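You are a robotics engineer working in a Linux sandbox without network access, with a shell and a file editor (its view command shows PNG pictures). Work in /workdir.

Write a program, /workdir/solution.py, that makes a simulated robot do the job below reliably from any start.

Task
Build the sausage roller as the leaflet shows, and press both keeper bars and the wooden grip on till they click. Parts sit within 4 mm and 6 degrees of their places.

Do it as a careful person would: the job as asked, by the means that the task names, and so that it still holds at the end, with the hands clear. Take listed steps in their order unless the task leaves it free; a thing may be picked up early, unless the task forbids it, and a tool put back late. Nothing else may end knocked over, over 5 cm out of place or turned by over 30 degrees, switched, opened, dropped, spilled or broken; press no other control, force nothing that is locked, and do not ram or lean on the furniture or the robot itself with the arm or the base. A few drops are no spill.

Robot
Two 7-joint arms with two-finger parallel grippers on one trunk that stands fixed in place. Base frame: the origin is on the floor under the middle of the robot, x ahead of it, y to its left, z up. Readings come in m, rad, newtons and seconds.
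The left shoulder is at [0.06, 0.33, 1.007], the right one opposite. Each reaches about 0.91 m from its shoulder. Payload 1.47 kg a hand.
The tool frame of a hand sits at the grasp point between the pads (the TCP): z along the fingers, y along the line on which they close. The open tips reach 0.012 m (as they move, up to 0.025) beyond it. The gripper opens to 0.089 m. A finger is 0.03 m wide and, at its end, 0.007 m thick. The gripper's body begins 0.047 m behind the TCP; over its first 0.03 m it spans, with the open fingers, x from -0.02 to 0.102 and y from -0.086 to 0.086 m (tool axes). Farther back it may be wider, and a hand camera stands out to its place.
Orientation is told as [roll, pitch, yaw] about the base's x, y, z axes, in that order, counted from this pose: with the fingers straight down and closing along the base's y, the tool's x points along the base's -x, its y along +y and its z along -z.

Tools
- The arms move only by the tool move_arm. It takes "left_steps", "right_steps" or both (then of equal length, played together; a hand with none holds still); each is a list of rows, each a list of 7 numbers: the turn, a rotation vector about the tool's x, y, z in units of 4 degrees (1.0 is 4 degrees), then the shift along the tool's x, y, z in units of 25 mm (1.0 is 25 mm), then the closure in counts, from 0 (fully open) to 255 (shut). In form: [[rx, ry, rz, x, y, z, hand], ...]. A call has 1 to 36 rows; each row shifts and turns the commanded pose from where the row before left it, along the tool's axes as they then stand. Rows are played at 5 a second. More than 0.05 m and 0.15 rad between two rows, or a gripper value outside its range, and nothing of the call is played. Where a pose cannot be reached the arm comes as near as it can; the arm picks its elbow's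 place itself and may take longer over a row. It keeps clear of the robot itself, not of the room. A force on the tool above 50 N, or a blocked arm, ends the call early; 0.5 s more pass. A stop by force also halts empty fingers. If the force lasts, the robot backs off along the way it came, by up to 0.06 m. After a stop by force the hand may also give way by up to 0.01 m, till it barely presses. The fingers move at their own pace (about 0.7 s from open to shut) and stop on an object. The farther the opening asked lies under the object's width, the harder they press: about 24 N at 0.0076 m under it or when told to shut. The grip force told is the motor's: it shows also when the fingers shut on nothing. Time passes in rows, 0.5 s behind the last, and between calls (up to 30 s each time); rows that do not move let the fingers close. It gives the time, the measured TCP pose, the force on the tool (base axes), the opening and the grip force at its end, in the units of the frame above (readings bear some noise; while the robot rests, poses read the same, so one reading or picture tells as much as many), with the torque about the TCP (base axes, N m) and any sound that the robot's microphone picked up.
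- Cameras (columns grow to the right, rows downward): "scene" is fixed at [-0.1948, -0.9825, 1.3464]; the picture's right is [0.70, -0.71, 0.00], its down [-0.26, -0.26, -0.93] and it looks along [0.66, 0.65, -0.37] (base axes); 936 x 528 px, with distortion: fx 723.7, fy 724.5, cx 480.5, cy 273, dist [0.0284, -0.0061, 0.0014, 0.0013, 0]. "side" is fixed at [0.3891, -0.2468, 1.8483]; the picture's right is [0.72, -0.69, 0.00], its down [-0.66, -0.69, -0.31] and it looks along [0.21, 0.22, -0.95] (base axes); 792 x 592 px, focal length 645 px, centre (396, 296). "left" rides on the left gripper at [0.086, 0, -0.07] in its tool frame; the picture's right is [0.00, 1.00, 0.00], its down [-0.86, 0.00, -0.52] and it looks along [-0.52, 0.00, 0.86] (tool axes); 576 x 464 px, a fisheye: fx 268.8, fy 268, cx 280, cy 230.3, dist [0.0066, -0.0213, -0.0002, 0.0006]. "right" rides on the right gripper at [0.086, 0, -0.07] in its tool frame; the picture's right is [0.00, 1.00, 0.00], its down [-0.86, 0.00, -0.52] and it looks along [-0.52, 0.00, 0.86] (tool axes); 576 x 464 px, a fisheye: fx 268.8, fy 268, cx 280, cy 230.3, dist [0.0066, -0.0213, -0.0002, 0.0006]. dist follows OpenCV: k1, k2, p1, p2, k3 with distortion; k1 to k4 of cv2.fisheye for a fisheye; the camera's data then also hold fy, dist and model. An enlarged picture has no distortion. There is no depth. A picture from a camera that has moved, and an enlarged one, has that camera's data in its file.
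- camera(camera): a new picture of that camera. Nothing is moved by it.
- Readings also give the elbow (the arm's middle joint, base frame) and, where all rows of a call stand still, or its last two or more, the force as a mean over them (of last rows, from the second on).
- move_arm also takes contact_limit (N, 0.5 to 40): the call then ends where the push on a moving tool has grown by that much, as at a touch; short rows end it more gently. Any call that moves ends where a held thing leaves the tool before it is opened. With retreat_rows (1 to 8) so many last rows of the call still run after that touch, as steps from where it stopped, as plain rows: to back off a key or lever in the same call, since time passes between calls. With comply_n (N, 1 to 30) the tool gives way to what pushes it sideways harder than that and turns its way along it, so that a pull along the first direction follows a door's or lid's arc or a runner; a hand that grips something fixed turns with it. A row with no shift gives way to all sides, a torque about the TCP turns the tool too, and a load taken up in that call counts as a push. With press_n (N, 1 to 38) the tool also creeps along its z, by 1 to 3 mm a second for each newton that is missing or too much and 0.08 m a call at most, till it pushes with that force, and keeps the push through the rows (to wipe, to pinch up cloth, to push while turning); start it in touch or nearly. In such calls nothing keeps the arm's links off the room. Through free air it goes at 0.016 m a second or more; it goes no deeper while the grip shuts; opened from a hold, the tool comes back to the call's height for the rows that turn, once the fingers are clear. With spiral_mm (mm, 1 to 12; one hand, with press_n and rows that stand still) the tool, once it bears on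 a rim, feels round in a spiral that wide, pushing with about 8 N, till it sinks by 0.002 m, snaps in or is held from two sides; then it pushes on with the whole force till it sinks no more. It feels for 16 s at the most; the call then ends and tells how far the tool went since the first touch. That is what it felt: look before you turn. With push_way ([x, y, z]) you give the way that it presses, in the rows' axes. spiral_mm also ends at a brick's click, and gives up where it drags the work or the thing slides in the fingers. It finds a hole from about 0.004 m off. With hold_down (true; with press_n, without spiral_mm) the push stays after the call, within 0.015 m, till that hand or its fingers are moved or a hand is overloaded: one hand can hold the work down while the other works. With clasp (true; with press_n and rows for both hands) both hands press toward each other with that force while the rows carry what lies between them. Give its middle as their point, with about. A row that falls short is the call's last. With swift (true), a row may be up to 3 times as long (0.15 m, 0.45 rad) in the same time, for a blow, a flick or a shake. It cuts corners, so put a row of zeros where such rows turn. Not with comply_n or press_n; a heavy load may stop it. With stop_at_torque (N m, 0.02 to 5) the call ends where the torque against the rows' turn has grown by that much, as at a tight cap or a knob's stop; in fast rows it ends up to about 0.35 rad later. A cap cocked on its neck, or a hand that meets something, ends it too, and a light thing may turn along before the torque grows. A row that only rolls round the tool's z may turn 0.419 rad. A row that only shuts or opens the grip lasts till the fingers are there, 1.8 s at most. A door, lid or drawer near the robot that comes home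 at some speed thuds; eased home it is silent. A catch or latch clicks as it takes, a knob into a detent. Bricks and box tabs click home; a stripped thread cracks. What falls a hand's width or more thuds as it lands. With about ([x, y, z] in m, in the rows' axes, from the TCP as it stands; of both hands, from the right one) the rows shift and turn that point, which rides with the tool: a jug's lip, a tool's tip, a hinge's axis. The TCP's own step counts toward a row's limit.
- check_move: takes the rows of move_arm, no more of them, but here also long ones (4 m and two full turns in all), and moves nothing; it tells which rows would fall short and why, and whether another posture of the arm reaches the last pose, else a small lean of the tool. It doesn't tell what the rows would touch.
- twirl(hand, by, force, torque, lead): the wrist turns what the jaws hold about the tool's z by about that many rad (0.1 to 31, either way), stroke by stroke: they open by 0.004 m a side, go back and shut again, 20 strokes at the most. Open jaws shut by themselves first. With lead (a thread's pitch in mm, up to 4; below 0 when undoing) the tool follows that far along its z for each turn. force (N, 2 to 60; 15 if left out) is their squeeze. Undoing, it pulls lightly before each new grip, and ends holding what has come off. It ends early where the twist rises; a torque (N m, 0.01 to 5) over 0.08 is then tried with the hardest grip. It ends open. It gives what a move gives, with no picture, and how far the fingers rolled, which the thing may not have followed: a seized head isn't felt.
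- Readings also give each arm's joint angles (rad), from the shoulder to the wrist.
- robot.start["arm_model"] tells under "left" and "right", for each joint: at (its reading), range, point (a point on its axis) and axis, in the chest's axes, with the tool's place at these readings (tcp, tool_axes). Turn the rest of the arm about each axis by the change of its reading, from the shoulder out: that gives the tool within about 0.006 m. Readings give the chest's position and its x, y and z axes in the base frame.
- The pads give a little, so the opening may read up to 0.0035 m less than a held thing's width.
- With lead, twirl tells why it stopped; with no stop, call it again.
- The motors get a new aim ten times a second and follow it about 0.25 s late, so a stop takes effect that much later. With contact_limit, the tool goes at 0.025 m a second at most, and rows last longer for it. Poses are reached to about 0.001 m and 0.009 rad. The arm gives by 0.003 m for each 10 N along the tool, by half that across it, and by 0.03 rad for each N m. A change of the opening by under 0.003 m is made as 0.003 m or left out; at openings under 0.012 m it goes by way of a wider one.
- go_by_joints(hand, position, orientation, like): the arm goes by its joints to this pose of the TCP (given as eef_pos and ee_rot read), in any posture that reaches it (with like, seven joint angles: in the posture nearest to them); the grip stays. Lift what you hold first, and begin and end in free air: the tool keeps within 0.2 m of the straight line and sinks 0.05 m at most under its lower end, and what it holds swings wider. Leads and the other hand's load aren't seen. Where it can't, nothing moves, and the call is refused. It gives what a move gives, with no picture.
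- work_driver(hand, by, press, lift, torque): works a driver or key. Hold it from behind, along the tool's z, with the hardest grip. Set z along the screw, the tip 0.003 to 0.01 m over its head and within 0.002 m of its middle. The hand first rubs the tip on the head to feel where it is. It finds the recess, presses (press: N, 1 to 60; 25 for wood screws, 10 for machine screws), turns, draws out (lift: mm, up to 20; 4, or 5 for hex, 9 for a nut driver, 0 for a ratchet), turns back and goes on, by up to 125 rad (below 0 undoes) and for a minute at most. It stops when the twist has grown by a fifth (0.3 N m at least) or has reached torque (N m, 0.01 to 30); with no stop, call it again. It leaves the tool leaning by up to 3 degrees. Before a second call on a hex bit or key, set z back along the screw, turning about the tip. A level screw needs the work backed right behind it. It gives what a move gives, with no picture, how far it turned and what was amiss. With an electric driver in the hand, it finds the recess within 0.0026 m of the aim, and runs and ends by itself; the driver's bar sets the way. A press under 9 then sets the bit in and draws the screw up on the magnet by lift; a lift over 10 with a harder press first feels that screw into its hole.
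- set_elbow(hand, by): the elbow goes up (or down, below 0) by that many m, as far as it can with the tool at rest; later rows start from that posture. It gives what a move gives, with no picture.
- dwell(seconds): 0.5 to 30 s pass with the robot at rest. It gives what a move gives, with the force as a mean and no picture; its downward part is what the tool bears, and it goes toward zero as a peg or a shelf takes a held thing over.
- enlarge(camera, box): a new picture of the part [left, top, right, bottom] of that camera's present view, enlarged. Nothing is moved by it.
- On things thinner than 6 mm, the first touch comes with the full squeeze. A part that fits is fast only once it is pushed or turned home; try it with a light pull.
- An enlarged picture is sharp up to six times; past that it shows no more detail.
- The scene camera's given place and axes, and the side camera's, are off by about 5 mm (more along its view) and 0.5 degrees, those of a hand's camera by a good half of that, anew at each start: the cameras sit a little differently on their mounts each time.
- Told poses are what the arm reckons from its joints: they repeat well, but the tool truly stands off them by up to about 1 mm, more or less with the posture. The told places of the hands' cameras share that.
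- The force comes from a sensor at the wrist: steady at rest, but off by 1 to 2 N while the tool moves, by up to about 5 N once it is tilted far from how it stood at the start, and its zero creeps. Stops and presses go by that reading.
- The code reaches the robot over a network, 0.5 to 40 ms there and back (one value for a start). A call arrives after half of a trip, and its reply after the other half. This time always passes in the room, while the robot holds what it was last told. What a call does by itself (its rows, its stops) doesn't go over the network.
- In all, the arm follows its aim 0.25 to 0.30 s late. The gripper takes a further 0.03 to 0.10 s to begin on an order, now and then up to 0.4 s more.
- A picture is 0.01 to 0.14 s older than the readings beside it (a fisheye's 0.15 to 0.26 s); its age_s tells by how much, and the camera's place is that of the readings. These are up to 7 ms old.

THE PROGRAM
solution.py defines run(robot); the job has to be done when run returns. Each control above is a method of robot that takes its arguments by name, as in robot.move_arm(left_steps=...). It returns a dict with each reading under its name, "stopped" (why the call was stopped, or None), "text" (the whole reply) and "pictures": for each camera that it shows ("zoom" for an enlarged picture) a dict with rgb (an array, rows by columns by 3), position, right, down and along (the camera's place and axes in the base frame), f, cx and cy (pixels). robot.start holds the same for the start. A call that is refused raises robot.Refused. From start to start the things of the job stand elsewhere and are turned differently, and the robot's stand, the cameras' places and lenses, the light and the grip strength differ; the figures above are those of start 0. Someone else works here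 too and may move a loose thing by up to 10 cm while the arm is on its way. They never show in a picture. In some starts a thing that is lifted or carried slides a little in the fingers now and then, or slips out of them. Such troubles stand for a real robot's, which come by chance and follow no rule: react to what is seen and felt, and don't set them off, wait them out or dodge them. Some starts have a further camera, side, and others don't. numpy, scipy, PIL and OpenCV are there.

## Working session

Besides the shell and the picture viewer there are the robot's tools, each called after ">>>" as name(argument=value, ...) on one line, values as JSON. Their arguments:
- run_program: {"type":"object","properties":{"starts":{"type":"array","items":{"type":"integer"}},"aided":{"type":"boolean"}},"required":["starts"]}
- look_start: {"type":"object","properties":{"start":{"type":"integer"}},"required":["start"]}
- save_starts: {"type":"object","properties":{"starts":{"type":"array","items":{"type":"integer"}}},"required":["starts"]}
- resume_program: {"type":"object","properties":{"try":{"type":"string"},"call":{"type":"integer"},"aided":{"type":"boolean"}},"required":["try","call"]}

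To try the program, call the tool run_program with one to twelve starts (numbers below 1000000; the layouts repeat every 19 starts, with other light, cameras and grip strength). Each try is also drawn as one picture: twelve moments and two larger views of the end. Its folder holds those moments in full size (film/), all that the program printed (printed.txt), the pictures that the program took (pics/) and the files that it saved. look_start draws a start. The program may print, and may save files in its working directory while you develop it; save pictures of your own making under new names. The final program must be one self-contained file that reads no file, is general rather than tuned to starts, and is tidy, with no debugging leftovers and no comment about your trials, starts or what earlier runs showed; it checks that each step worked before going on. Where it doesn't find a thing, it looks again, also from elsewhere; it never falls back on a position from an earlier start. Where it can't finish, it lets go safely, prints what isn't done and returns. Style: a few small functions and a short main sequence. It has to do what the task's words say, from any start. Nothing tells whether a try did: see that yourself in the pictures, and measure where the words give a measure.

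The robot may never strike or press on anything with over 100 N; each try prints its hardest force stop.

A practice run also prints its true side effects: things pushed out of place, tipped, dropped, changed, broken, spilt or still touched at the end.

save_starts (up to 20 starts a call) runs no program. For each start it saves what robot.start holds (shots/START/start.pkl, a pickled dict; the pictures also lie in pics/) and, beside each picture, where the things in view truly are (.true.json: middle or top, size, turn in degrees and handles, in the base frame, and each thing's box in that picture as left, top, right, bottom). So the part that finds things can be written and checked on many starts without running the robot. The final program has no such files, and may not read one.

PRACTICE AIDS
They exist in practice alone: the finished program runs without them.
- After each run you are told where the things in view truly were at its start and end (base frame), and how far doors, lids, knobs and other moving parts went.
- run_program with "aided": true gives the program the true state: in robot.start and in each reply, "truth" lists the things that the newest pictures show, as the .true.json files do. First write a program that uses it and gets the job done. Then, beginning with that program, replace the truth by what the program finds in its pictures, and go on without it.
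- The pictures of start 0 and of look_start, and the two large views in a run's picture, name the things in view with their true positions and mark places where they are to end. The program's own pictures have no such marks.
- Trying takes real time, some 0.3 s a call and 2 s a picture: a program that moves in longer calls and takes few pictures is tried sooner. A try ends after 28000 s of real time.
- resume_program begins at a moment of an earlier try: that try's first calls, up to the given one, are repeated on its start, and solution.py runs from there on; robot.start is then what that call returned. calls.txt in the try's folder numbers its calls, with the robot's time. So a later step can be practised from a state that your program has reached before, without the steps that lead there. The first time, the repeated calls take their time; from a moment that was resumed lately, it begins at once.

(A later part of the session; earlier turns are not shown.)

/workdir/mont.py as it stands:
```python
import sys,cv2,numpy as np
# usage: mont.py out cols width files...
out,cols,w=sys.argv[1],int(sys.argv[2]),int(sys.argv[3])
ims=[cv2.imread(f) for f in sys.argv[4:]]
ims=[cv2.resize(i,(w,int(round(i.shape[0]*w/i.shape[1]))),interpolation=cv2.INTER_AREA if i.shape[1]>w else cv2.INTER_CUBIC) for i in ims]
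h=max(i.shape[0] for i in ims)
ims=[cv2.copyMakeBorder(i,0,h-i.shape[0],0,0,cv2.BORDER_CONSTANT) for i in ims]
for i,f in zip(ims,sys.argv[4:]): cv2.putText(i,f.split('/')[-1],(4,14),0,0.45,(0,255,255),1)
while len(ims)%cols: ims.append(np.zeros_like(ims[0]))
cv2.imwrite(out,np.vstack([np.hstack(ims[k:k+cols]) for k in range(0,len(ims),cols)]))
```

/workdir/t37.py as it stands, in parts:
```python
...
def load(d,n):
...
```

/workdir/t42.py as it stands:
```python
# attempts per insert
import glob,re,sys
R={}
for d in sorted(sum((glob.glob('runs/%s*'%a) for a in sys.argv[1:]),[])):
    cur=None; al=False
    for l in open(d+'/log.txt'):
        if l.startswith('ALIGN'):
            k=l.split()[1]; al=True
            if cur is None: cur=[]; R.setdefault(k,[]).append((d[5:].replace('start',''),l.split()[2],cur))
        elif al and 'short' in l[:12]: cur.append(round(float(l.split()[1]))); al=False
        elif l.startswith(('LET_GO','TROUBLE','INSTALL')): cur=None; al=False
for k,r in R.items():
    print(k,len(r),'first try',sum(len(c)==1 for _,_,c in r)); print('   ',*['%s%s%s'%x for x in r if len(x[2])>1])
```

```bash
cd /workdir && export OMP_NUM_THREADS=1; awk '/#314/,/#36[0-9] /' runs/024_start48/log.txt | cut -c1-190 | head -90; cat vw.py
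```

```text
  #314 t592 l n2 (617.2,274.1,776.6|-0.4,35.3,-177.5) w13.9 F[ 0.   0.1 -2.1] q-7,28,7,118,-115,4,114    
HAND_OVER #314
  #315 t593 l n4 (616.6,273.2,801.5|-0.3,34.9,-177.5) w13.9 F[-0.1 -0.1 -3.3] q-4,24,3,121,-102,2,102 conta8   
  #316 t597 l n17 (640.4,274.0,887.0|0.0,35.0,90.2) w13.9 F[ 0.1 -0.9 -2.4] q-60,64,77,96,-30,62,-72    
  #317 t599 l n5 (640.6,274.3,875.4|0.0,35.0,90.3) w13.9 F[ 0.3 -1.1 -2. ] q-60,64,77,96,-31,61,-73 conta8   
    fit [318, 319, 320] bar (641.1,199.9,847.3|-0.1,-0.7,-89.6) moved [ 0.77  0.14 -2.71 -0.05 -1.06  0.08] 0.87
    fit [318, 319, 320] bar (641.1,199.5,846.6|-0.1,-0.9,-89.6) moved [ 0.35  0.01 -0.69  0.   -0.21 -0.01] 0.87
    evidence 0.95
PICK bar(641.1,199.5,846.6|-0.1,-0.9,-89.6) #320
  #321 t603 r n18 (641.7,140.9,910.9|-0.2,34.1,-89.5) w29.6 F[ 0.1  0.6 -0.1] q20,49,19,64,18,50,-69    
    locate [322, 323, 324] bar (642.2,216.1,839.3|-2.3,-3.7,-89.3) from (641.1,199.5,846.6|-0.1,-0.9,-89.6) 0.73 P
  #325 t609 r n4 (645.2,148.2,893.9|-2.5,31.4,-90.8) w29.6 F[ 0.3  0.5 -0.2] q23,54,17,56,16,55,-65 conta8   
  #326 t612 r n13 (643.8,163.4,868.1|-2.8,31.1,-91.0) w29.6 F[0.3 0.3 0.2] q25,59,17,53,15,54,-64 conta5   
    short -0.4
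  #327 t613 r n2 (643.4,163.6,868.1|-2.6,31.2,-90.5) w14.3 F[-1.5  0.   0.3] q25,58,17,53,15,54,-65    
LET_GO 25.9 #327
  #328 t614 l n2 (640.0,274.2,875.9|0.2,35.1,90.0) w25.5 F[ 0.6 -0.9 -0.9] q-60,64,77,96,-30,61,-73    
  #329 t616 l n8 (640.0,300.5,912.6|-0.0,35.0,90.1) w25.5 F[ 0.7 -0.9 -1. ] q-62,62,79,93,-28,66,-75    
  #330 t617 l n1 (640.0,300.5,912.6|-0.0,35.0,90.1) w25.5 F[ 0.5 -0.9 -1. ] q-62,62,79,93,-28,66,-75    
  #331 t621 l n17 (571.7,349.6,980.1|0.1,24.9,-180.0) w88.7 F[ 0.4  0.1 -1.4] q-116,17,116,131,-25,33,16    
  #332 t624 l n0 (572.0,349.5,980.5|-0.1,24.8,179.9) w88.7 F[ 0.1  0.  -1.3] q-1,-7,0,132,1,30,-3 handleft posit[0.5716408086366971, 0.35, 0.9802132843977344] orien[0.0, 0.43633231299858233,
  #333 t626 l n4 (571.1,350.1,980.4|0.3,25.1,-179.9) w88.7 F[-0.1 -0.1 -1.2] q-1,-7,0,132,2,30,-4    
  #334 t627 r n4 (643.8,163.8,893.8|-2.8,31.0,-90.9) w13.9 F[-0.3  0.6 -1.6] q25,57,17,50,14,57,-63 conta8   
  #335 t630 r n10 (756.3,-123.3,894.2|0.1,35.0,-96.8) w13.9 F[ 0.3  0.3 -1.6] q-3,52,19,61,21,60,-85    
  #336 t633 r n9 (756.1,-122.6,841.4|0.1,35.0,-96.8) w13.9 F[ 0.2  0.3 -1.1] q-3,55,19,63,21,55,-87 conta8   
ALIGN bar #336
    fit [337, 338, 339] bar (762.8,-75.8,820.1|-0.2,2.3,-97.3) moved [ 6.98  1.04  3.99 -0.33  2.2  -0.47] 0.70
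    fit [337, 338, 339] bar (762.3,-79.4,821.2|-0.3,3.2,-97.3) moved [ 3.55  0.    1.27 -0.02  0.94 -0.01] 0.73
    evidence 0.78
    fit [337, 338, 339] frame (681.5,-59.9,740.5|-0.0,-0.0,173.7) moved [-0.36  0.32  0.47 -0.02 -0.05  0.24] 0.74
    astray 11.0 21.8
  #340 t635 r n4 (757.0,-111.1,829.0|0.4,31.8,-95.5) w13.9 F[ 0.5  0.3 -1.3] q0,57,17,60,18,55,-85 conta8   
  #341 t636 r n3 (757.0,-111.0,829.1|0.4,31.8,-95.5) w13.9 F[ 0.3  0.4 -1.3] q0,57,17,60,18,55,-85 conta8   
  #342 t637 r n3 (757.8,-111.6,828.7|0.4,31.8,-95.5) w13.9 F[ 0.1  0.4 -1.5] q0,58,17,60,18,55,-85 conta8   
    fit [343, 344, 345] bar (762.7,-71.4,806.5|0.1,0.5,-96.1) moved [ 1.99  0.77  0.37 -0.24  0.47 -0.39] 0.79
    fit [343, 344, 345] bar (762.7,-72.1,806.9|0.1,0.6,-96.1) moved [0.69 0.03 0.42 0.01 0.1  0.01] 0.77
    evidence 0.87
    fit [343, 344, 345] frame (681.0,-59.6,740.0|-0.0,-0.1,173.7) moved [ 0.51 -0.26  0.01 -0.   -0.05  0.03] 0.66
    astray 3.6 2.2
  #346 t639 r n3 (757.6,-107.9,828.2|0.0,31.3,-96.2) w13.9 F[ 0.3  0.1 -1.1] q0,58,17,59,18,56,-84 conta8   
  #347 t640 r n3 (757.6,-108.0,828.3|0.0,31.3,-96.2) w13.9 F[ 0.2  0.2 -1.1] q0,58,17,59,18,56,-84 conta8   
    fit [348, 349, 350] bar (762.8,-68.8,805.6|-0.3,0.5,-96.6) moved [ 0.1   0.98 -0.58 -0.25  0.46 -0.41] 0.80
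    fit [348, 349, 350] bar (762.9,-68.9,805.3|-0.2,0.6,-96.6) moved [ 0.01  0.05 -0.3   0.01  0.15  0.02] 0.81
    evidence 0.89
    fit [348, 349, 350] frame (680.8,-59.6,740.1|0.0,-0.1,173.7) moved [ 0.2   0.04  0.09  0.   -0.07  0.  ] 0.67
    astray 1.2 0.7
  #351 t642 r n3 (757.2,-107.5,829.4|0.1,30.6,-95.6) w13.9 F[ 0.1  0.5 -0.9] q0,58,17,58,17,56,-84 conta8   
  #352 t643 r n3 (757.2,-107.5,829.4|0.1,30.6,-95.6) w13.9 F[ 0.1  0.5 -0.9] q0,58,17,59,17,56,-84 conta8   
  #353 t644 r n3 (757.0,-107.4,829.0|0.5,30.9,-95.9) w13.9 F[ 0.1  0.4 -1. ] q0,57,17,60,18,55,-84 conta8   
  #354 t646 r n7 (757.3,-107.1,819.9|0.5,30.9,-95.9) w13.9 F[0.4 0.3 0.7] q0,58,17,60,18,54,-84 conta6 stopped in row 7 (right hand): TOUCH  
    short 5.2
  #355 t648 r n6 (757.2,-107.4,834.6|0.5,30.9,-95.9) w13.9 F[ 0.2  0.3 -1.4] q0,57,17,60,17,56,-84    
ALIGN bar #355
    fit [356, 357, 358] bar (762.5,-69.2,811.7|0.3,-0.3,-96.4) moved [ 0.77  0.96  0.42 -0.16 -0.51 -0.26] 0.77
    fit [356, 357, 358] bar (762.6,-69.2,812.7|0.3,-0.7,-96.4) moved [ 0.    0.11  0.96  0.04 -0.46  0.06] 0.77
    evidence 0.87
    fit [356, 357, 358] frame (681.7,-60.4,740.7|-0.0,-0.0,173.5) moved [-0.98  0.74  0.69 -0.04 -0.03 -0.18] 0.72
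    astray 2.0 7.7
  #359 t650 r n3 (757.8,-109.1,828.4|0.4,31.5,-96.0) w13.9 F[ 0.1  0.2 -1.6] q0,58,17,60,18,55,-85 conta8   
    fit [360, 361, 362] bar (763.0,-70.2,807.1|0.2,-0.2,-96.5) moved [-0.39  0.81  0.22 -0.17 -0.07 -0.27] 0.76
    fit [360, 361, 362] bar (763.1,-70.1,807.5|0.2,-0.4,-96.4) moved [-0.21  0.17  0.31  0.06 -0.24  0.09] 0.78
    evidence 0.87
    fit [360, 361, 362] frame (681.3,-59.8,740.4|-0.0,-0.1,173.7) moved [ 0.46 -0.54  0.44 -0.01 -0.06  0.14] 0.72
    astray 0.5 2.0
  #363 t652 r n7 (758.4,-109.1,820.0|0.4,31.4,-96.0) w13.9 F[0.6 0.6 0.5] q0,59,17,59,18,54,-85 conta6 stopped in row 6 (right hand): TOUCH  
# usage: vw.py run_dir cols width n n n ... : pictures with all fits that used them
from dv import *
import subprocess
def loadv(d,n):
    p=pickle.load(open(f'{d}/v{n:03d}.pkl','rb')); v=View(p,p['mount'],[(hand_shape(p['width'],False),p['T'])]+[(SHAPES[k],T) for k,T in p['screens'] if k in SHAPES]); v.n=n; return v
if __name__=='__main__':
    import os; os.system('rm -f tmp/m.png')
    fs=[]; d=None
    for a in sys.argv[3:]:
        if '_' in a: d='runs/'+a; fits=pickle.load(open(d+'/fits.pkl','rb')); continue
        raw=a.endswith('r'); n=int(a.rstrip('r')); v=loadv(d,n); th=[Thing(k,T) for ns,k,T0,T in fits if n in ns and not raw][-3:]
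        if len(th)>1: v.screens=v.screens[:1]
        f=f'tmp/{d[-7:]}_{a}.png'; draw(v,th,f,1 if v.image.shape[0]>500 else 1.25); fs.append(f)
    subprocess.run(['python','mont.py','tmp/m.png',sys.argv[1],sys.argv[2],*fs],check=True); print('ok')
```

```bash
cd /workdir && cat src/b_see.py
```

```text
# Seeing

def peaks_of(rows):
    return rows * (rows >= cv2.dilate(rows, np.ones((1, 3))))


class View:
    """A picture, its camera's pose and the things that may stand in the way."""

    def __init__(self, picture, mount=np.eye(4), screens=()):
        self.data, self.screens = picture, list(screens)
        axes = np.array([picture["right"], picture["down"], picture["along"]]).T
        self.T = pose(1000 * np.array(picture["position"]), Rotation.from_matrix(axes).as_matrix()) @ mount
        self.image = cv2.GaussianBlur(picture["rgb"].astype(np.float32) + 20, (0, 0), 0.8)

    def pixels(self, points):
        x, y, z = np.moveaxis(carry(inv(self.T), points), -1, 0)
        lens = self.data
        if lens.get("model") == "fisheye":
            off = np.hypot(x, y) + 1e-9
            angle = np.arctan2(off, z)
            scale = angle * np.polyval([*lens["dist"][::-1], 1], np.minimum(angle, 1.3) ** 2) / off
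        else:
            scale = 1 / np.maximum(z, 1e-3)
        return np.stack([lens["cx"] + lens["f"] * scale * x, lens["cy"] + lens.get("fy", lens["f"]) * scale * y], -1)

    def inside(self, uv):
        lens, (height, width) = self.data, self.image.shape[:2]
        ok = (uv.min(-1) > 3) & (uv[..., 0] < width - 4) & (uv[..., 1] < height - 4)
        if lens.get("model") == "fisheye":
            ok &= norm(uv - [lens["cx"], lens["cy"]], axis=-1) < 1.03 * lens["f"]
        return ok

    def sample(self, uv):
        return cv2.remap(self.image, uv.astype(np.float32), None, cv2.INTER_LINEAR, borderMode=cv2.BORDER_REPLICATE)

    def edges(self, shape, T):
        """The shape's edge points in sight, their normals in the picture and their pixels per mm."""
        eye = self.T[:3, 3]
        points, ways = shape.outline(carry(inv(T), eye))
        points, ways = carry(T, points), ways @ T[:3, :3].T
        uv = self.pixels(points)
        along = self.pixels(points + ways) - uv
        scale = norm(self.pixels(points + self.T[:3, 0]) - uv, axis=1)
        ok = self.inside(uv) & (norm(along, axis=1) > 0.25 * scale)
        for screen, at in self.screens:
            ok[ok] = ~screen.hides(carry(inv(at), eye), carry(inv(at), points[ok]), 0.3)
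        return points[ok], along[ok, ::-1] * [1, -1] / norm(along[ok], axis=1, keepdims=True), scale[ok]

    def flanks(self, points, normal, reach, count):
        """The colours just before and behind so many steps along each point's normal, reach pixels to either side."""
        across = self.pixels(points)[:, None] + np.linspace(-reach, reach, count).T[..., None] * normal[:, None]
        side = (normal[:, ::-1] * [1, -1])[:, None]
        gap = np.maximum(2 * reach / count, 0.75)[:, None, None] * normal[:, None]
        return [sum(self.sample(across + k * side + j * gap) for k in (-2, 0, 2)) for j in SIGNS]

    def offsets(self, points, normal, reach):
        """For each point the way to the likeliest edge along its normal, and how clear that edge is."""
        before, behind = self.flanks(points, normal, reach, 25)
        contrast = norm((behind - before) / before.mean(1, keepdims=True), axis=2)
        peaks, steps, each = peaks_of(contrast), np.linspace(-1, 1, 25), np.arange(len(points))
        best = (peaks * np.exp(-2 * steps ** 2))[:, 1:-1].argmax(1) + 1
        low, top, high = (contrast[each, best + k] for k in (-1, 0, 1))
        way = steps[best] + np.clip((low - high) / np.minimum(low - 2 * top + high, -1e-6), -1, 1) / 24
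        return way * reach, (np.minimum(peaks[each, best] / 0.08, 1) * (1 - way ** 2)) ** 2

    def leverage(self, T, points, normal):
        """How far the points move along their normals for each of the six numbers of a twist of T."""
        slopes = ((self.pixels(points + np.eye(3)[:, None]) - self.pixels(points)) * normal).sum(2).T @ T[:3, :3]
        return np.c_[slopes, np.radians(np.cross(carry(inv(T), points), slopes))]


LYING = (3, 3, 0.3, 0.1, 0.1, 2.5)
FREE = (3, 3, 3, 2, 2, 2)
PERCHED = (3, 3, 4, 8, 4, 2)
SCORE = attrgetter("score")
GUESSES = np.random.default_rng(0).normal(size=(3000, 6))


def spread_of(kind, spread):
    """The short grip may be turned further than the long parts; the square bar settles on one of its faces."""
    return np.r_[1, 1, 1, {"grip": (3, 3, 3), "bar": (0.3, 1, 1)}.get(kind, (1, 1, 1))] * spread


def vote(views, shape, T, basis, spread):
    """Of many twists about the basis, the one that lays most of the shape's edges on edges of the pictures."""
    levers, evidence = [np.zeros((1, 6))], [np.zeros((1, 91), "f")]
    for view in views:
        points, normal, scale = view.edges(shape, T)
        if len(points):
            peaks = peaks_of(norm(np.log(np.divide(*view.flanks(points, normal, 15 * scale, 91))), axis=2))
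            evidence.append(peaks / (peaks + 0.1))
            levers.append(3 * view.leverage(basis, points, normal) / scale[:, None] * spread)
    levers, evidence, best = np.vstack(levers), np.vstack(evidence), np.zeros((60, 6))
    for width, blur in ((1.3, 5), (0.3, 3), (0.1, 3)):
        guesses = np.repeat(best, len(GUESSES) // len(best), 0) + width * GUESSES
        widened = cv2.blur(cv2.dilate(evidence, np.ones((1, 3))), (blur, 1))
        votes = np.take_along_axis(widened, np.clip(45.5 + levers @ guesses.T, 0, 90).astype(int), 1).sum(0)
        best = guesses[np.argsort(0.5 * (guesses ** 2).sum(1) - votes)[:len(best)]]
    return best[0] * spread


def fit(views, kind, T, spread=LYING, axes=np.eye(3), reach=2.5, mount_spread=None):
    """Lay a thing's edges on the pictures' edges, straying from T by about spread along and about the axes.

    Gives the thing, scored by the share of its edges that were found. With mount_spread the camera is taken
    to stray on its mount too, and the views are corrected for that.
    """
    shape, basis, cameras = SHAPES[kind], pose(T[:3, 3], axes), [view.T for view in views]
    sigma = np.r_[spread_of(kind, spread), mount_spread or 6 * [1e-4]]
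    x, trust = np.zeros(12), sigma ** -2
    for share in () if mount_spread else (1, 0.6, 0.3):
        at = basis @ twist(x[:6])
        x[:6] += vote(views, shape, at @ inv(basis) @ T, at, share * sigma[:6])
    for within in np.geomspace(reach, 0.7, 6):
        at = basis @ twist(x[:6])
        normal_matrix, pull, found = np.diag(trust), -trust * x, [np.zeros(5)]
        for view in views:
            points, normal, scale = view.edges(shape, at @ inv(basis) @ T)
            if len(points):
                offset, clear = view.offsets(points, normal, np.maximum(within * scale, 2))
                rows = np.c_[view.leverage(at, points, normal), -view.leverage(view.T, points, normal)]
                weight = clear / ((0.4 * scale) ** 2 + 1)
                normal_matrix += weight * rows.T @ rows
                pull += weight * offset @ rows
                found.append(clear)
        x += np.linalg.solve(normal_matrix, pull)
        for view, camera in zip(views, cameras):
            view.T = camera @ twist(x[6:])
    return Thing(kind, basis @ twist(x[:6]) @ inv(basis) @ T, spread, np.concatenate(found).mean())


# The ways a thing may rest: its kind, its pose over the support, and the heights at which its outline shows.
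RESTS = [
    ("frame", pose(), (2, 6)),
    ("rail tray", pose(), (12, 16)),
    ("roller tray", pose(), (12, 16)),
    ("rail", pose(20 * Z), (38, 42)),
    ("rail", pose(2 * Z, turn(90 * X)), (2, 5)),
    ("rail", pose(14 * Z, turn(50 * X)), (0, 30)),
    ("bar", pose(7 * Z), (12, 16)),
    ("roller", pose(11 * Z), (2, 20)),
    ("grip", pose(13.3 * Z, turn(-3 * Y)), (4, 22)),
    ("grip", pose(33 * Z, UPRIGHT), (48, 66)),
]
CELL = 1.5


def marks_of(kind, rest):
    """What tells a part beside its outline: paints, each with spots that show it (1) or that do not (-1)."""
    half = 7 + 23 * abs(rest[0, 0])
    return {"roller": [(1, spots(range(-66, 67, 12), [0]), "gleam"), (-1, spots(both(100), both(0, 4)), "gleam"),
                       (1, spots(both(76), both(1.5)), "dark"), (-1, spots(both(76), both(15)), "dark")],
            "bar": [(1, spots(range(-110, 111, 20), both(3)), "black")],
            "grip": [(1, spots(np.linspace(-half, half, 7), both(7)), "red"),
                     (-1, spots(both(half + 12), both(0, 19)), "red")]}.get(kind, [])


def paints(image):
    """How much each cell of a top view shows each paint, and an edge in each of 16 directions; in per cent."""
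    white = np.median(image[image[..., 2] >= np.percentile(image[..., 2], 75)], axis=0)
    red, green, blue = np.moveaxis(image - white, 2, 0)
    bright = image[..., 2] - cv2.medianBlur(np.uint8(40 * image[..., 2]), 25) / 40
    dark = cv2.medianBlur(np.uint8(40 * image[..., 0]), 71) / 40 - image[..., 0]
    maps = {"gleam": cv2.dilate(bright, np.ones((5, 5))) / 0.3, "dark": dark / 0.5,
            "black": np.minimum(dark / 0.4, (0.22 + blue - green) / 0.12),
            "red": np.minimum(red - green - 0.14, red - 2 * green + blue - 0.02) / 0.08}
    maps = {name: np.clip(paint, 0, 1) for name, paint in maps.items()}
    slope = cv2.Sobel(image, -1, 0, 1) + 1j * cv2.Sobel(image, -1, 1, 0)
    grain = -(slope ** 2).sum(2) / ((abs(slope) ** 2).sum(2) + 0.06)
    maps |= {k: (grain * np.exp(-2j * np.pi * k / 16)).real for k in range(16)}
    return {name: np.int16(100 * paint) for name, paint in maps.items()}


def search(view, kind, rest, heights, floor):
    """The likeliest poses of a thing that rests so on a floor, in the stretch of table under a view, with scores."""
    points, ways = SHAPES[kind].outline(carry(inv(rest), [0.1, 0.1, 900]))
    points, ways = carry(rest, points), ways @ rest[:3, :3].T
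    shown = (points[:, 2] > heights[0]) & (points[:, 2] < heights[1]) & (abs(ways[:, 2]) < 0.7)
    groups = [(1, points[shown, :2], np.arctan2(ways[shown, 1], ways[shown, 0])), *marks_of(kind, rest)]
    full = 100 * sum(weight > 0 for weight, _, _ in groups)
    rim, size = int(max(norm(group, axis=1).max() for _, group, _ in groups) / CELL) + 2, 308
    steps = CELL * (np.arange(size + 2 * rim) - size // 2 - rim)
    ground = np.stack(np.meshgrid(710 + steps, view.T[1, 3] + steps, floor + np.mean(heights), indexing="ij"), -1)
    uv = view.pixels(ground[:, :, 0])
    maps = {name: paint * view.inside(uv) for name, paint in paints(np.log(view.sample(uv))).items()}
    best, yaws = np.zeros((size, size), "f"), np.zeros((size, size))
    for yaw in np.arange(0, 360 if kind in ("frame", "rail", "grip") else 180, 90 / rim):
        score = np.zeros_like(best)
        for weight, group, paint in groups:
            cells = np.rint(rim + np.array(group) @ turn(yaw * Z)[:2, :2].T / CELL).astype(int)
            names = [paint] * len(cells) if isinstance(paint, str) else np.rint(16 * (paint / np.pi + yaw / 180)) % 16
            total = sum(maps[name][i:i + size, j:j + size] for name, (i, j) in zip(names, cells))
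            score += np.float32(weight / len(cells) / full) * total
        yaws[score > best] = yaw
        best = np.maximum(best, score)
    found = []
    while len(found) < 10:
        i, j = np.unravel_index(best.argmax(), best.shape)
        found.append((best[i, j], pose([*ground[i + rim, j + rim, 0, :2], floor], turn(yaws[i, j] * Z)) @ rest))
        cv2.ellipse(best, (j, i), (rim // 2, 8), 90 - yaws[i, j], 0, 360, 0, -1)
    return found


STARTS = np.array([6 * [0], 6 * [1], [1, -1, -1, 1, -1, -1], [-1, 1, -1, -1, 1, -1], [-1, -1, 1, -1, -1, 1]])


def refit(views, kind, T, spread):
    """The best of several fits from starts round about T; a rail or grip may also lie the other way round."""
    basis = pose(T[:3, 3], heading(T))
    yaws = (0, 180) if kind == "grip" or kind == "rail" and T[2, 2] < 0.95 else (0,)
    starts = [basis @ twist(step) @ spun(yaw * Z) @ inv(basis) @ T
              for step, yaw in product(STARTS * spread_of(kind, spread), yaws)]
    return max((fit(views, kind, start, spread, heading(T)) for start in starts), key=SCORE)


def look_alikes(part, eye):
    """Poses that look much the same from the eye: with one end nearer and the other farther, or a rail rolled."""
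    for share in (0, *both(0.04, 0.1)):
        rays = (part.ends() - eye) * [[1 - share], [1 + share]]
        rays *= 2 * HALF_LENGTH[part.kind] / norm(rays[1] - rays[0])
        swing = Rotation.align_vectors([rays[1] - rays[0]], [part.T[:3, 0]])[0].as_matrix()
        yield pose(eye + rays.mean(0), swing @ part.T[:3, :3])
    if part.kind == "rail":
        yield from (part.T @ spun(roll * X) for roll in both(30))


def evidence(views, part):
    """How well the views bear a part out: its edges along and across both have to show, and most of it."""
    clear, across = [0], [False]
    for view in views:
        points, normal, scale = view.edges(part.shape, part.T)
        if len(points):
            clear += [*view.offsets(points, normal, np.maximum(0.7 * scale, 2))[1]]
            across += [*(abs(view.leverage(part.T, points, normal)[:, 0]) > 0.5 * scale)]
    shares = (np.bincount(across, clear, 2) + np.mean(clear)) / (np.bincount(across, minlength=2) + 1)
    whole = len(part.shape.outline(carry(inv(part.T), views[0].T[:3, 3]))[0])
    return np.sqrt(shares.prod()) * min(len(clear) / whole + 0.45, 1)


def locate(views, part, things):
    """A loose part as these views show it, whether it lies flat or on one of the things, and a bar with its holes."""
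    kind, eye = part.kind, views[0].T[:3, 3]
    seen = perched = refit(views, kind, part.T, part.doubt)
    for _ in range(2):
        perched = max((fit(views, kind, T, PERCHED, heading(T)) for T in look_alikes(perched, eye)), key=SCORE)
        perched = max(perched, refit(views, kind, perched.T, PERCHED), key=SCORE)
    if kind != "frame" and sunk(perched) < max(sunk(seen), 3):
        margin = (0.15 if kind == "grip" else 0.06) * (part.doubt == LYING and not clashes(seen, things))
        seen = perched if perched.score > seen.score + margin else seen
    if kind == "bar" and part.doubt != FREE:
        facing = max((seen.T @ spun(roll * X) for roll in range(0, 360, 90)), key=lambda T: T[:3, 2] @ (eye - T[:3, 3]))
        holes = fit(views, "holes", facing, 6 * [0.1], reach=1).score > 0.25
        seen.T = max((facing @ spun(roll * X) for roll in ((0, 180) if holes else both(90))),
                     key=lambda T: T[:3, 2] @ part.T[:3, 2])
    seen.score = evidence(views, seen)
    return seen
```

```bash
cd /workdir && export OMP_NUM_THREADS=1; python vw.py 3 600 024_start48 348 349 350 348r 349r 350r
```

```text
ok
```

View /workdir/tmp/m.png

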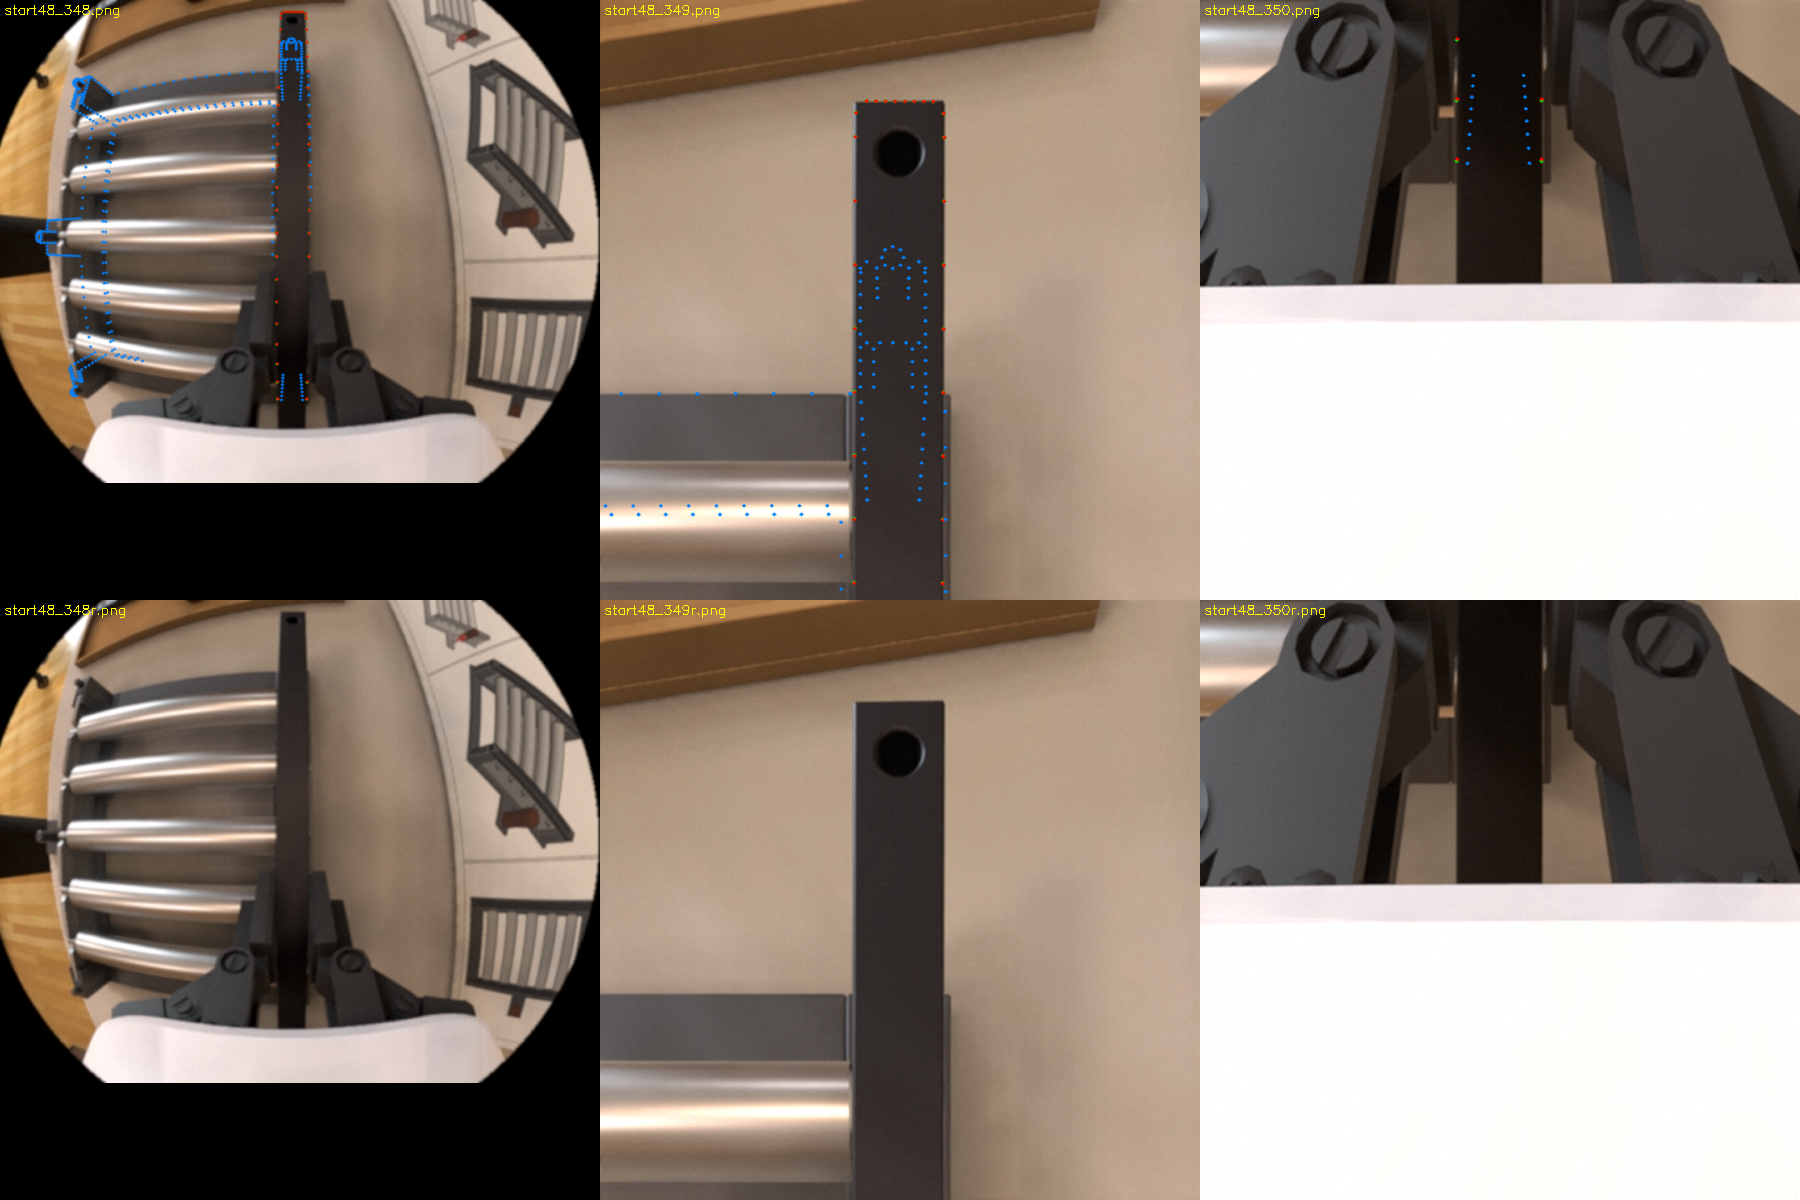

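```bash
cd /workdir && export OMP_NUM_THREADS=1; python t42.py 019 020 021 | grep -A1 '^bar'; awk '/#305/,/#387 /' runs/024_start58/log.txt | cut -c1-150 | grep -v 'r n3 \|l n3 ' | head -100
```

```text
bar 30 first try 14
    020_10#1045[6, 8, 8, 7, 7, 9] 020_28#592[5, 10, 0] 020_30#1330[6, 8, 1] 021_10#1104[5, 10, 1] 021_2#257[6, 7, 0] 021_31#408[5, 2] 021_31#485[10, 10, 2] 021_32#664[8, 9, 2] 021_32#783[6, 8, 1]
  #305 t521 l n2 (714.3,313.7,772.3|0.1,0.0,-179.4) w14.0 F[-0.7  0.  -0.4] q-2,49,5,76,-4,53,4    
HAND_OVER #305
  #306 t523 l n4 (713.5,313.6,796.9|0.2,0.1,-179.3) w14.0 F[-0.1 -0.1 -1.7] q-2,46,5,76,-4,56,4 conta8   
  #307 t530 l n34 (599.8,14.8,863.7|-44.9,0.2,0.0) w14.0 F[ 0.  -0.2 -1.4] q-38,66,73,105,-31,34,-146    
  #308 t532 l n4 (599.7,14.9,864.2|-44.8,0.1,0.1) w14.0 F[-0.1 -0.2 -1.5] q-38,66,73,105,-31,34,-146 conta8   
    fit [309, 310, 311] bar (635.8,-4.4,844.8|-45.1,-3.0,177.2) moved [ 4.    6.34  0.12 -0.    0.04 -4.06] 0.78
    fit [309, 310, 311] bar (635.7,-5.8,843.5|-45.1,-3.8,176.4) moved [-0.04  1.93  0.04 -0.    0.01 -1.07] 0.85
    evidence 0.93
PICK bar(635.7,-5.8,843.5|-45.1,-3.8,176.4) #311
  #312 t535 r n14 (626.7,-51.3,890.7|-46.5,13.7,158.2) w29.6 F[ 0.1  0.2 -0.1] q32,21,-10,114,88,26,-37    
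    locate [313, 314, 315] bar (636.8,-3.3,842.5|-49.6,-3.7,176.6) from (635.7,-5.8,843.5|-45.1,-3.8,176.4) 0.91 P
  #316 t541 r n4 (633.6,-43.4,877.7|-51.3,12.4,157.1) w29.6 F[-0.2  0.3 -0.1] q30,24,-9,112,97,30,-44 conta8   
  #317 t544 r n14 (645.7,-23.5,858.6|-51.3,12.4,157.7) w29.6 F[-0.1  0.   0. ] q30,29,-8,107,99,29,-45 conta5   
    short 0.3
  #318 t545 r n2 (646.4,-22.9,859.2|-51.1,12.5,157.7) w14.4 F[-0.7  0.4  1. ] q30,29,-8,107,99,29,-45    
LET_GO 26.0 #318
  #319 t547 l n2 (600.8,14.7,864.7|-44.8,0.0,-0.1) w25.6 F[-0.1 -0.2 -0.4] q-38,66,73,105,-31,34,-146    
  #320 t549 l n8 (600.2,46.3,896.0|-44.8,0.0,-0.1) w25.6 F[ 0.  -0.2 -0.3] q-44,64,77,106,-29,39,-147    
  #321 t550 l n1 (600.2,46.3,896.0|-44.8,0.0,-0.1) w25.6 F[-0.1 -0.2 -0.4] q-44,64,77,106,-29,39,-147    
  #322 t557 l n36 (570.5,350.7,980.1|0.4,25.0,-179.7) w88.8 F[ 0.  -0.2 -0.4] q-72,-20,67,130,35,36,-27    
  #323 t558 l n1 (570.6,350.6,980.2|0.4,25.1,-179.7) w88.8 F[ 0.  -0.2 -0.4] q-72,-20,67,130,35,36,-27    
  #324 t560 l n0 (571.3,349.9,979.6|0.1,25.1,179.9) w88.8 F[ 0.1 -0.1 -0.1] q-1,-7,0,132,2,29,-4 handleft posit[0.5716408086366971, 0.35, 0.9802132843
  #325 t562 l n4 (572.2,350.5,980.8|-0.2,24.8,-179.8) w88.8 F[ 0.1  0.  -0.2] q-2,-7,0,132,1,30,-3    
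  #326 t563 r n4 (646.3,-23.8,884.1|-51.2,12.4,157.7) w14.0 F[-0.3  0.2 -1.4] q31,26,-8,108,95,29,-41 conta8   
  #327 t569 r n25 (707.2,26.4,861.3|-0.0,25.0,-87.1) w14.0 F[-0.4  0.1 -1.2] q26,58,-8,50,34,66,-83    
  #328 t571 r n6 (707.2,26.5,840.7|-0.0,25.0,-87.1) w14.0 F[-0.3  0.1 -1.1] q26,59,-8,52,34,64,-84 conta8   
ALIGN bar #328
    fit [329, 330, 331] bar (708.7,15.6,813.5|-0.3,1.5,-87.8) moved [ 1.38  0.96 -1.42 -0.31  1.22 -0.67] 0.82
    fit [329, 330, 331] bar (708.8,15.5,813.5|-0.3,1.6,-87.7) moved [0.16 0.1  0.03 0.01 0.14 0.04] 0.82
    evidence 0.90
    fit [329, 330, 331] frame (626.7,12.6,740.7|0.0,-0.0,3.1) moved [ 0.63  0.41  0.73  0.03 -0.01  0.06] 0.76
    astray 2.6 10.2
    fit [333, 334, 335] bar (708.6,15.9,806.1|0.3,0.6,-86.7) moved [ 1.29  0.84 -0.89 -0.29  0.61 -0.67] 0.84
    fit [333, 334, 335] bar (708.7,15.7,806.4|0.3,0.6,-86.7) moved [ 0.15  0.1   0.37  0.02 -0.04  0.05] 0.84
    evidence 0.92
    fit [333, 334, 335] frame (626.8,12.6,740.6|0.0,-0.0,3.2) moved [ 0.11 -0.06  0.63  0.01 -0.    0.06] 0.79
    astray 1.4 1.0
  #337 t576 r n7 (707.4,31.0,825.6|0.7,23.0,-85.9) w14.0 F[-0.4 -0.2  0.4] q27,61,-8,50,32,63,-83 conta6 stopped in row 7 (right hand): TOUCH  
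    short 6.4
  #338 t578 r n6 (708.1,30.7,839.3|0.7,23.0,-85.9) w14.0 F[-0.4  0.1 -1.3] q27,60,-8,49,32,65,-83    
ALIGN bar #338
    fit [339, 340, 341] bar (709.8,18.0,812.5|0.5,2.2,-86.6) moved [-0.66  0.58  0.47 -0.17  2.02 -0.4 ] 0.74
    fit [339, 340, 341] bar (710.0,17.7,812.8|0.5,2.3,-86.5) moved [0.25 0.16 0.35 0.02 0.09 0.08] 0.74
    evidence 0.81
    fit [339, 340, 341] frame (626.8,12.7,740.7|0.0,0.0,3.2) moved [-0.01  0.14  0.7   0.01  0.01  0.03] 0.76
    astray 2.7 11.2
    fit [345, 346, 347] bar (708.4,16.0,805.5|0.1,-0.1,-86.9) moved [ 0.32  0.68 -1.45 -0.11 -0.09 -0.29] 0.85
    fit [345, 346, 347] bar (708.5,16.0,805.7|0.1,-0.2,-86.9) moved [-0.01  0.08  0.13  0.02 -0.08  0.04] 0.86
    evidence 0.93
    fit [345, 346, 347] frame (626.5,12.6,740.7|0.0,-0.0,3.1) moved [-0.26 -0.05  0.67  0.   -0.   -0.12] 0.81
    astray 0.3 -0.6
  #348 t584 r n7 (707.4,30.2,825.9|0.4,21.1,-86.4) w14.0 F[-0.2  0.2  0.3] q27,62,-9,48,31,64,-81 conta6 stopped in row 6 (right hand): TOUCH  
    short 7.6
  #349 t586 r n6 (706.9,30.4,838.0|0.0,20.9,-86.6) w14.0 F[-0.5  0.  -1.2] q27,62,-9,46,30,66,-80    
ALIGN bar #349
    fit [350, 351, 352] bar (708.8,16.9,808.9|-0.1,1.9,-86.8) moved [-0.68  1.1  -1.79 -0.07  1.89 -0.16] 0.84
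    fit [350, 351, 352] bar (709.0,16.7,809.7|-0.0,1.7,-86.7) moved [ 0.14  0.19  0.76  0.03 -0.23  0.09] 0.85
    evidence 0.90
    fit [350, 351, 352] frame (626.7,12.5,740.5|0.0,-0.0,3.1) moved [ 0.21 -0.16  0.52  0.   -0.    0.03] 0.82
    astray 1.7 6.9
    fit [354, 355, 356] bar (708.4,18.1,805.5|-0.3,0.6,-86.9) moved [ 0.07  0.9  -1.09 -0.1   0.65 -0.28] 0.86
    fit [354, 355, 356] bar (708.5,18.0,806.0|-0.2,0.4,-86.8) moved [ 0.07  0.15  0.52  0.03 -0.18  0.08] 0.86
    evidence 0.93
    fit [354, 355, 356] frame (626.8,12.4,740.6|0.0,0.0,3.1) moved [ 0.02 -0.12  0.58  0.    0.   -0.01] 0.80
    astray 0.2 0.4
  #357 t590 r n7 (707.2,32.7,825.9|-0.0,19.7,-86.6) w14.0 F[-0.2  0.3  0.4] q28,63,-9,45,29,66,-79 conta6 stopped in row 7 (right hand): TOUCH  
    short 5.9
  #358 t592 r n6 (707.3,32.5,839.8|-0.0,19.7,-86.6) w14.0 F[-0.3  0.1 -1.2] q27,63,-9,44,29,68,-79    
ALIGN bar #358
    fit [359, 360, 361] bar (709.1,18.6,810.2|-0.1,2.4,-86.8) moved [-0.56  0.97 -1.04 -0.07  1.48 -0.2 ] 0.86
    fit [359, 360, 361] bar (709.2,18.5,810.7|-0.1,2.2,-86.8) moved [ 0.05  0.13  0.58  0.02 -0.23  0.06] 0.87
    evidence 0.94
    fit [359, 360, 361] frame (626.6,12.5,740.6|-0.0,0.0,3.1) moved [-0.18  0.2   0.56 -0.02  0.02  0.  ] 0.80
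    astray 1.9 9.1
    fit [364, 365, 366] bar (708.4,16.9,805.1|-0.3,0.4,-86.9) moved [-0.24  0.8  -1.24 -0.09  0.44 -0.26] 0.88
    fit [364, 365, 366] bar (708.5,16.9,805.5|-0.2,0.2,-86.8) moved [ 0.02  0.1   0.4   0.02 -0.18  0.05] 0.88
    evidence 0.95
    fit [364, 365, 366] frame (626.6,12.6,740.7|-0.0,0.0,3.1) moved [ 0.07  0.04  0.66 -0.01  0.01  0.01] 0.79
    astray 0.2 -0.8
  #367 t597 r n7 (707.1,31.9,826.0|-0.1,17.8,-86.7) w14.0 F[-0.1  0.   1. ] q28,64,-10,42,27,68,-78 conta6 stopped in row 7 (right hand): TOUCH  
    short 5.6
  #368 t599 r n6 (707.5,32.1,840.4|-0.1,17.9,-86.7) w14.0 F[-0.2  0.  -1.3] q28,64,-9,41,27,70,-77    
ALIGN bar #368
    fit [369, 370, 371] bar (709.1,17.8,810.3|-0.1,2.3,-86.9) moved [-0.42  0.84 -0.62 -0.07  1.65 -0.23] 0.87
    fit [369, 370, 371] bar (709.3,17.7,810.8|-0.1,2.1,-86.8) moved [ 0.1   0.13  0.52  0.02 -0.14  0.06] 0.87
    evidence 0.94
    fit [369, 370, 371] frame (626.8,12.5,740.6|-0.0,0.0,3.1) moved [ 0.11 -0.05  0.6  -0.01  0.01 -0.02] 0.80
    astray 3.5 9.0
    fit [373, 374, 375] bar (708.7,14.4,805.8|0.0,0.3,-87.0) moved [-0.01  0.82 -1.06 -0.08  0.48 -0.26] 0.87
    fit [373, 374, 375] bar (708.8,14.3,806.4|0.0,0.1,-86.9) moved [ 0.04  0.11  0.61  0.01 -0.27  0.05] 0.87
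    evidence 0.94
    fit [373, 374, 375] frame (626.9,12.6,740.6|-0.0,-0.0,3.1) moved [ 0.17  0.05  0.57 -0.01 -0.    0.01] 0.83
    astray 0.3 0.0
  #376 t603 r n7 (707.0,29.8,826.3|0.3,16.1,-86.7) w14.0 F[0.2 0.5 0.5] q28,64,-10,42,26,68,-77 conta6 stopped in row 7 (right hand): TOUCH  
    short 5.1
  #377 t605 r n6 (707.2,29.7,840.8|0.3,16.2,-86.7) w14.0 F[-0.4  0.1 -1.5] q28,64,-10,41,25,70,-76    
ALIGN bar #377
    fit [378, 379, 380] bar (709.0,14.4,810.6|0.3,2.3,-87.0) moved [ 0.07  0.72 -0.66 -0.06  1.62 -0.19] 0.88
    fit [378, 379, 380] bar (709.0,14.3,810.9|0.3,2.2,-86.9) moved [ 0.08  0.09  0.36  0.01 -0.09  0.04] 0.88
    evidence 0.95
```

```bash
cd /workdir && export OMP_NUM_THREADS=1; cat > t50.py <<'E'
from vw import *
d='runs/'+sys.argv[1]
for n in map(int,sys.argv[2:]):
    p=pickle.load(open('%s/v%03d.pkl'%(d,n),'rb'))
    for t in p['truth']:
        if 'keeper' in t['name'] or 'frame' in t['name']: print(n,{k:v for k,v in t.items() if k not in('box','size')})
E
python t50.py 024_start58 333 345 354 364; python vw.py 3 600 024_start58 345 346 347 345r 346r 347r
```

```text
333 {'name': 'sausage roller frame', 'centre': [0.651, 0.014, 0.767], 'yaw': 3.0, 'tilt': 0, 'foot_top_z': [0.74, 0.794]}
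333 {'name': 'black keeper bar', 'centre': [0.708, 0.016, 0.81], 'yaw': -31.0, 'tilt': 92, 'foot_top_z': [0.799, 0.82]}
333 {'name': 'black keeper bar', 'centre': [0.679, 0.269, 0.751], 'yaw': -89.0, 'tilt': 0, 'foot_top_z': [0.744, 0.758]}
345 {'name': 'sausage roller frame', 'centre': [0.651, 0.014, 0.767], 'yaw': 3.0, 'tilt': 0, 'foot_top_z': [0.74, 0.794]}
345 {'name': 'black keeper bar', 'centre': [0.708, 0.017, 0.809], 'yaw': -76.0, 'tilt': 90, 'foot_top_z': [0.797, 0.821]}
345 {'name': 'black keeper bar', 'centre': [0.679, 0.269, 0.751], 'yaw': -89.0, 'tilt': 0, 'foot_top_z': [0.744, 0.758]}
354 {'name': 'sausage roller frame', 'centre': [0.651, 0.014, 0.767], 'yaw': 3.0, 'tilt': 0, 'foot_top_z': [0.74, 0.794]}
354 {'name': 'black keeper bar', 'centre': [0.708, 0.019, 0.81], 'yaw': -93.0, 'tilt': 90, 'foot_top_z': [0.799, 0.821]}
354 {'name': 'black keeper bar', 'centre': [0.679, 0.269, 0.751], 'yaw': -89.0, 'tilt': 0, 'foot_top_z': [0.744, 0.758]}
364 {'name': 'sausage roller frame', 'centre': [0.651, 0.014, 0.767], 'yaw': 3.0, 'tilt': 0, 'foot_top_z': [0.74, 0.794]}
364 {'name': 'black keeper bar', 'centre': [0.708, 0.017, 0.81], 'yaw': -92.0, 'tilt': 90, 'foot_top_z': [0.798, 0.822]}
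364 {'name': 'black keeper bar', 'centre': [0.679, 0.269, 0.751], 'yaw': -89.0, 'tilt': 0, 'foot_top_z': [0.744, 0.758]}
ok
```

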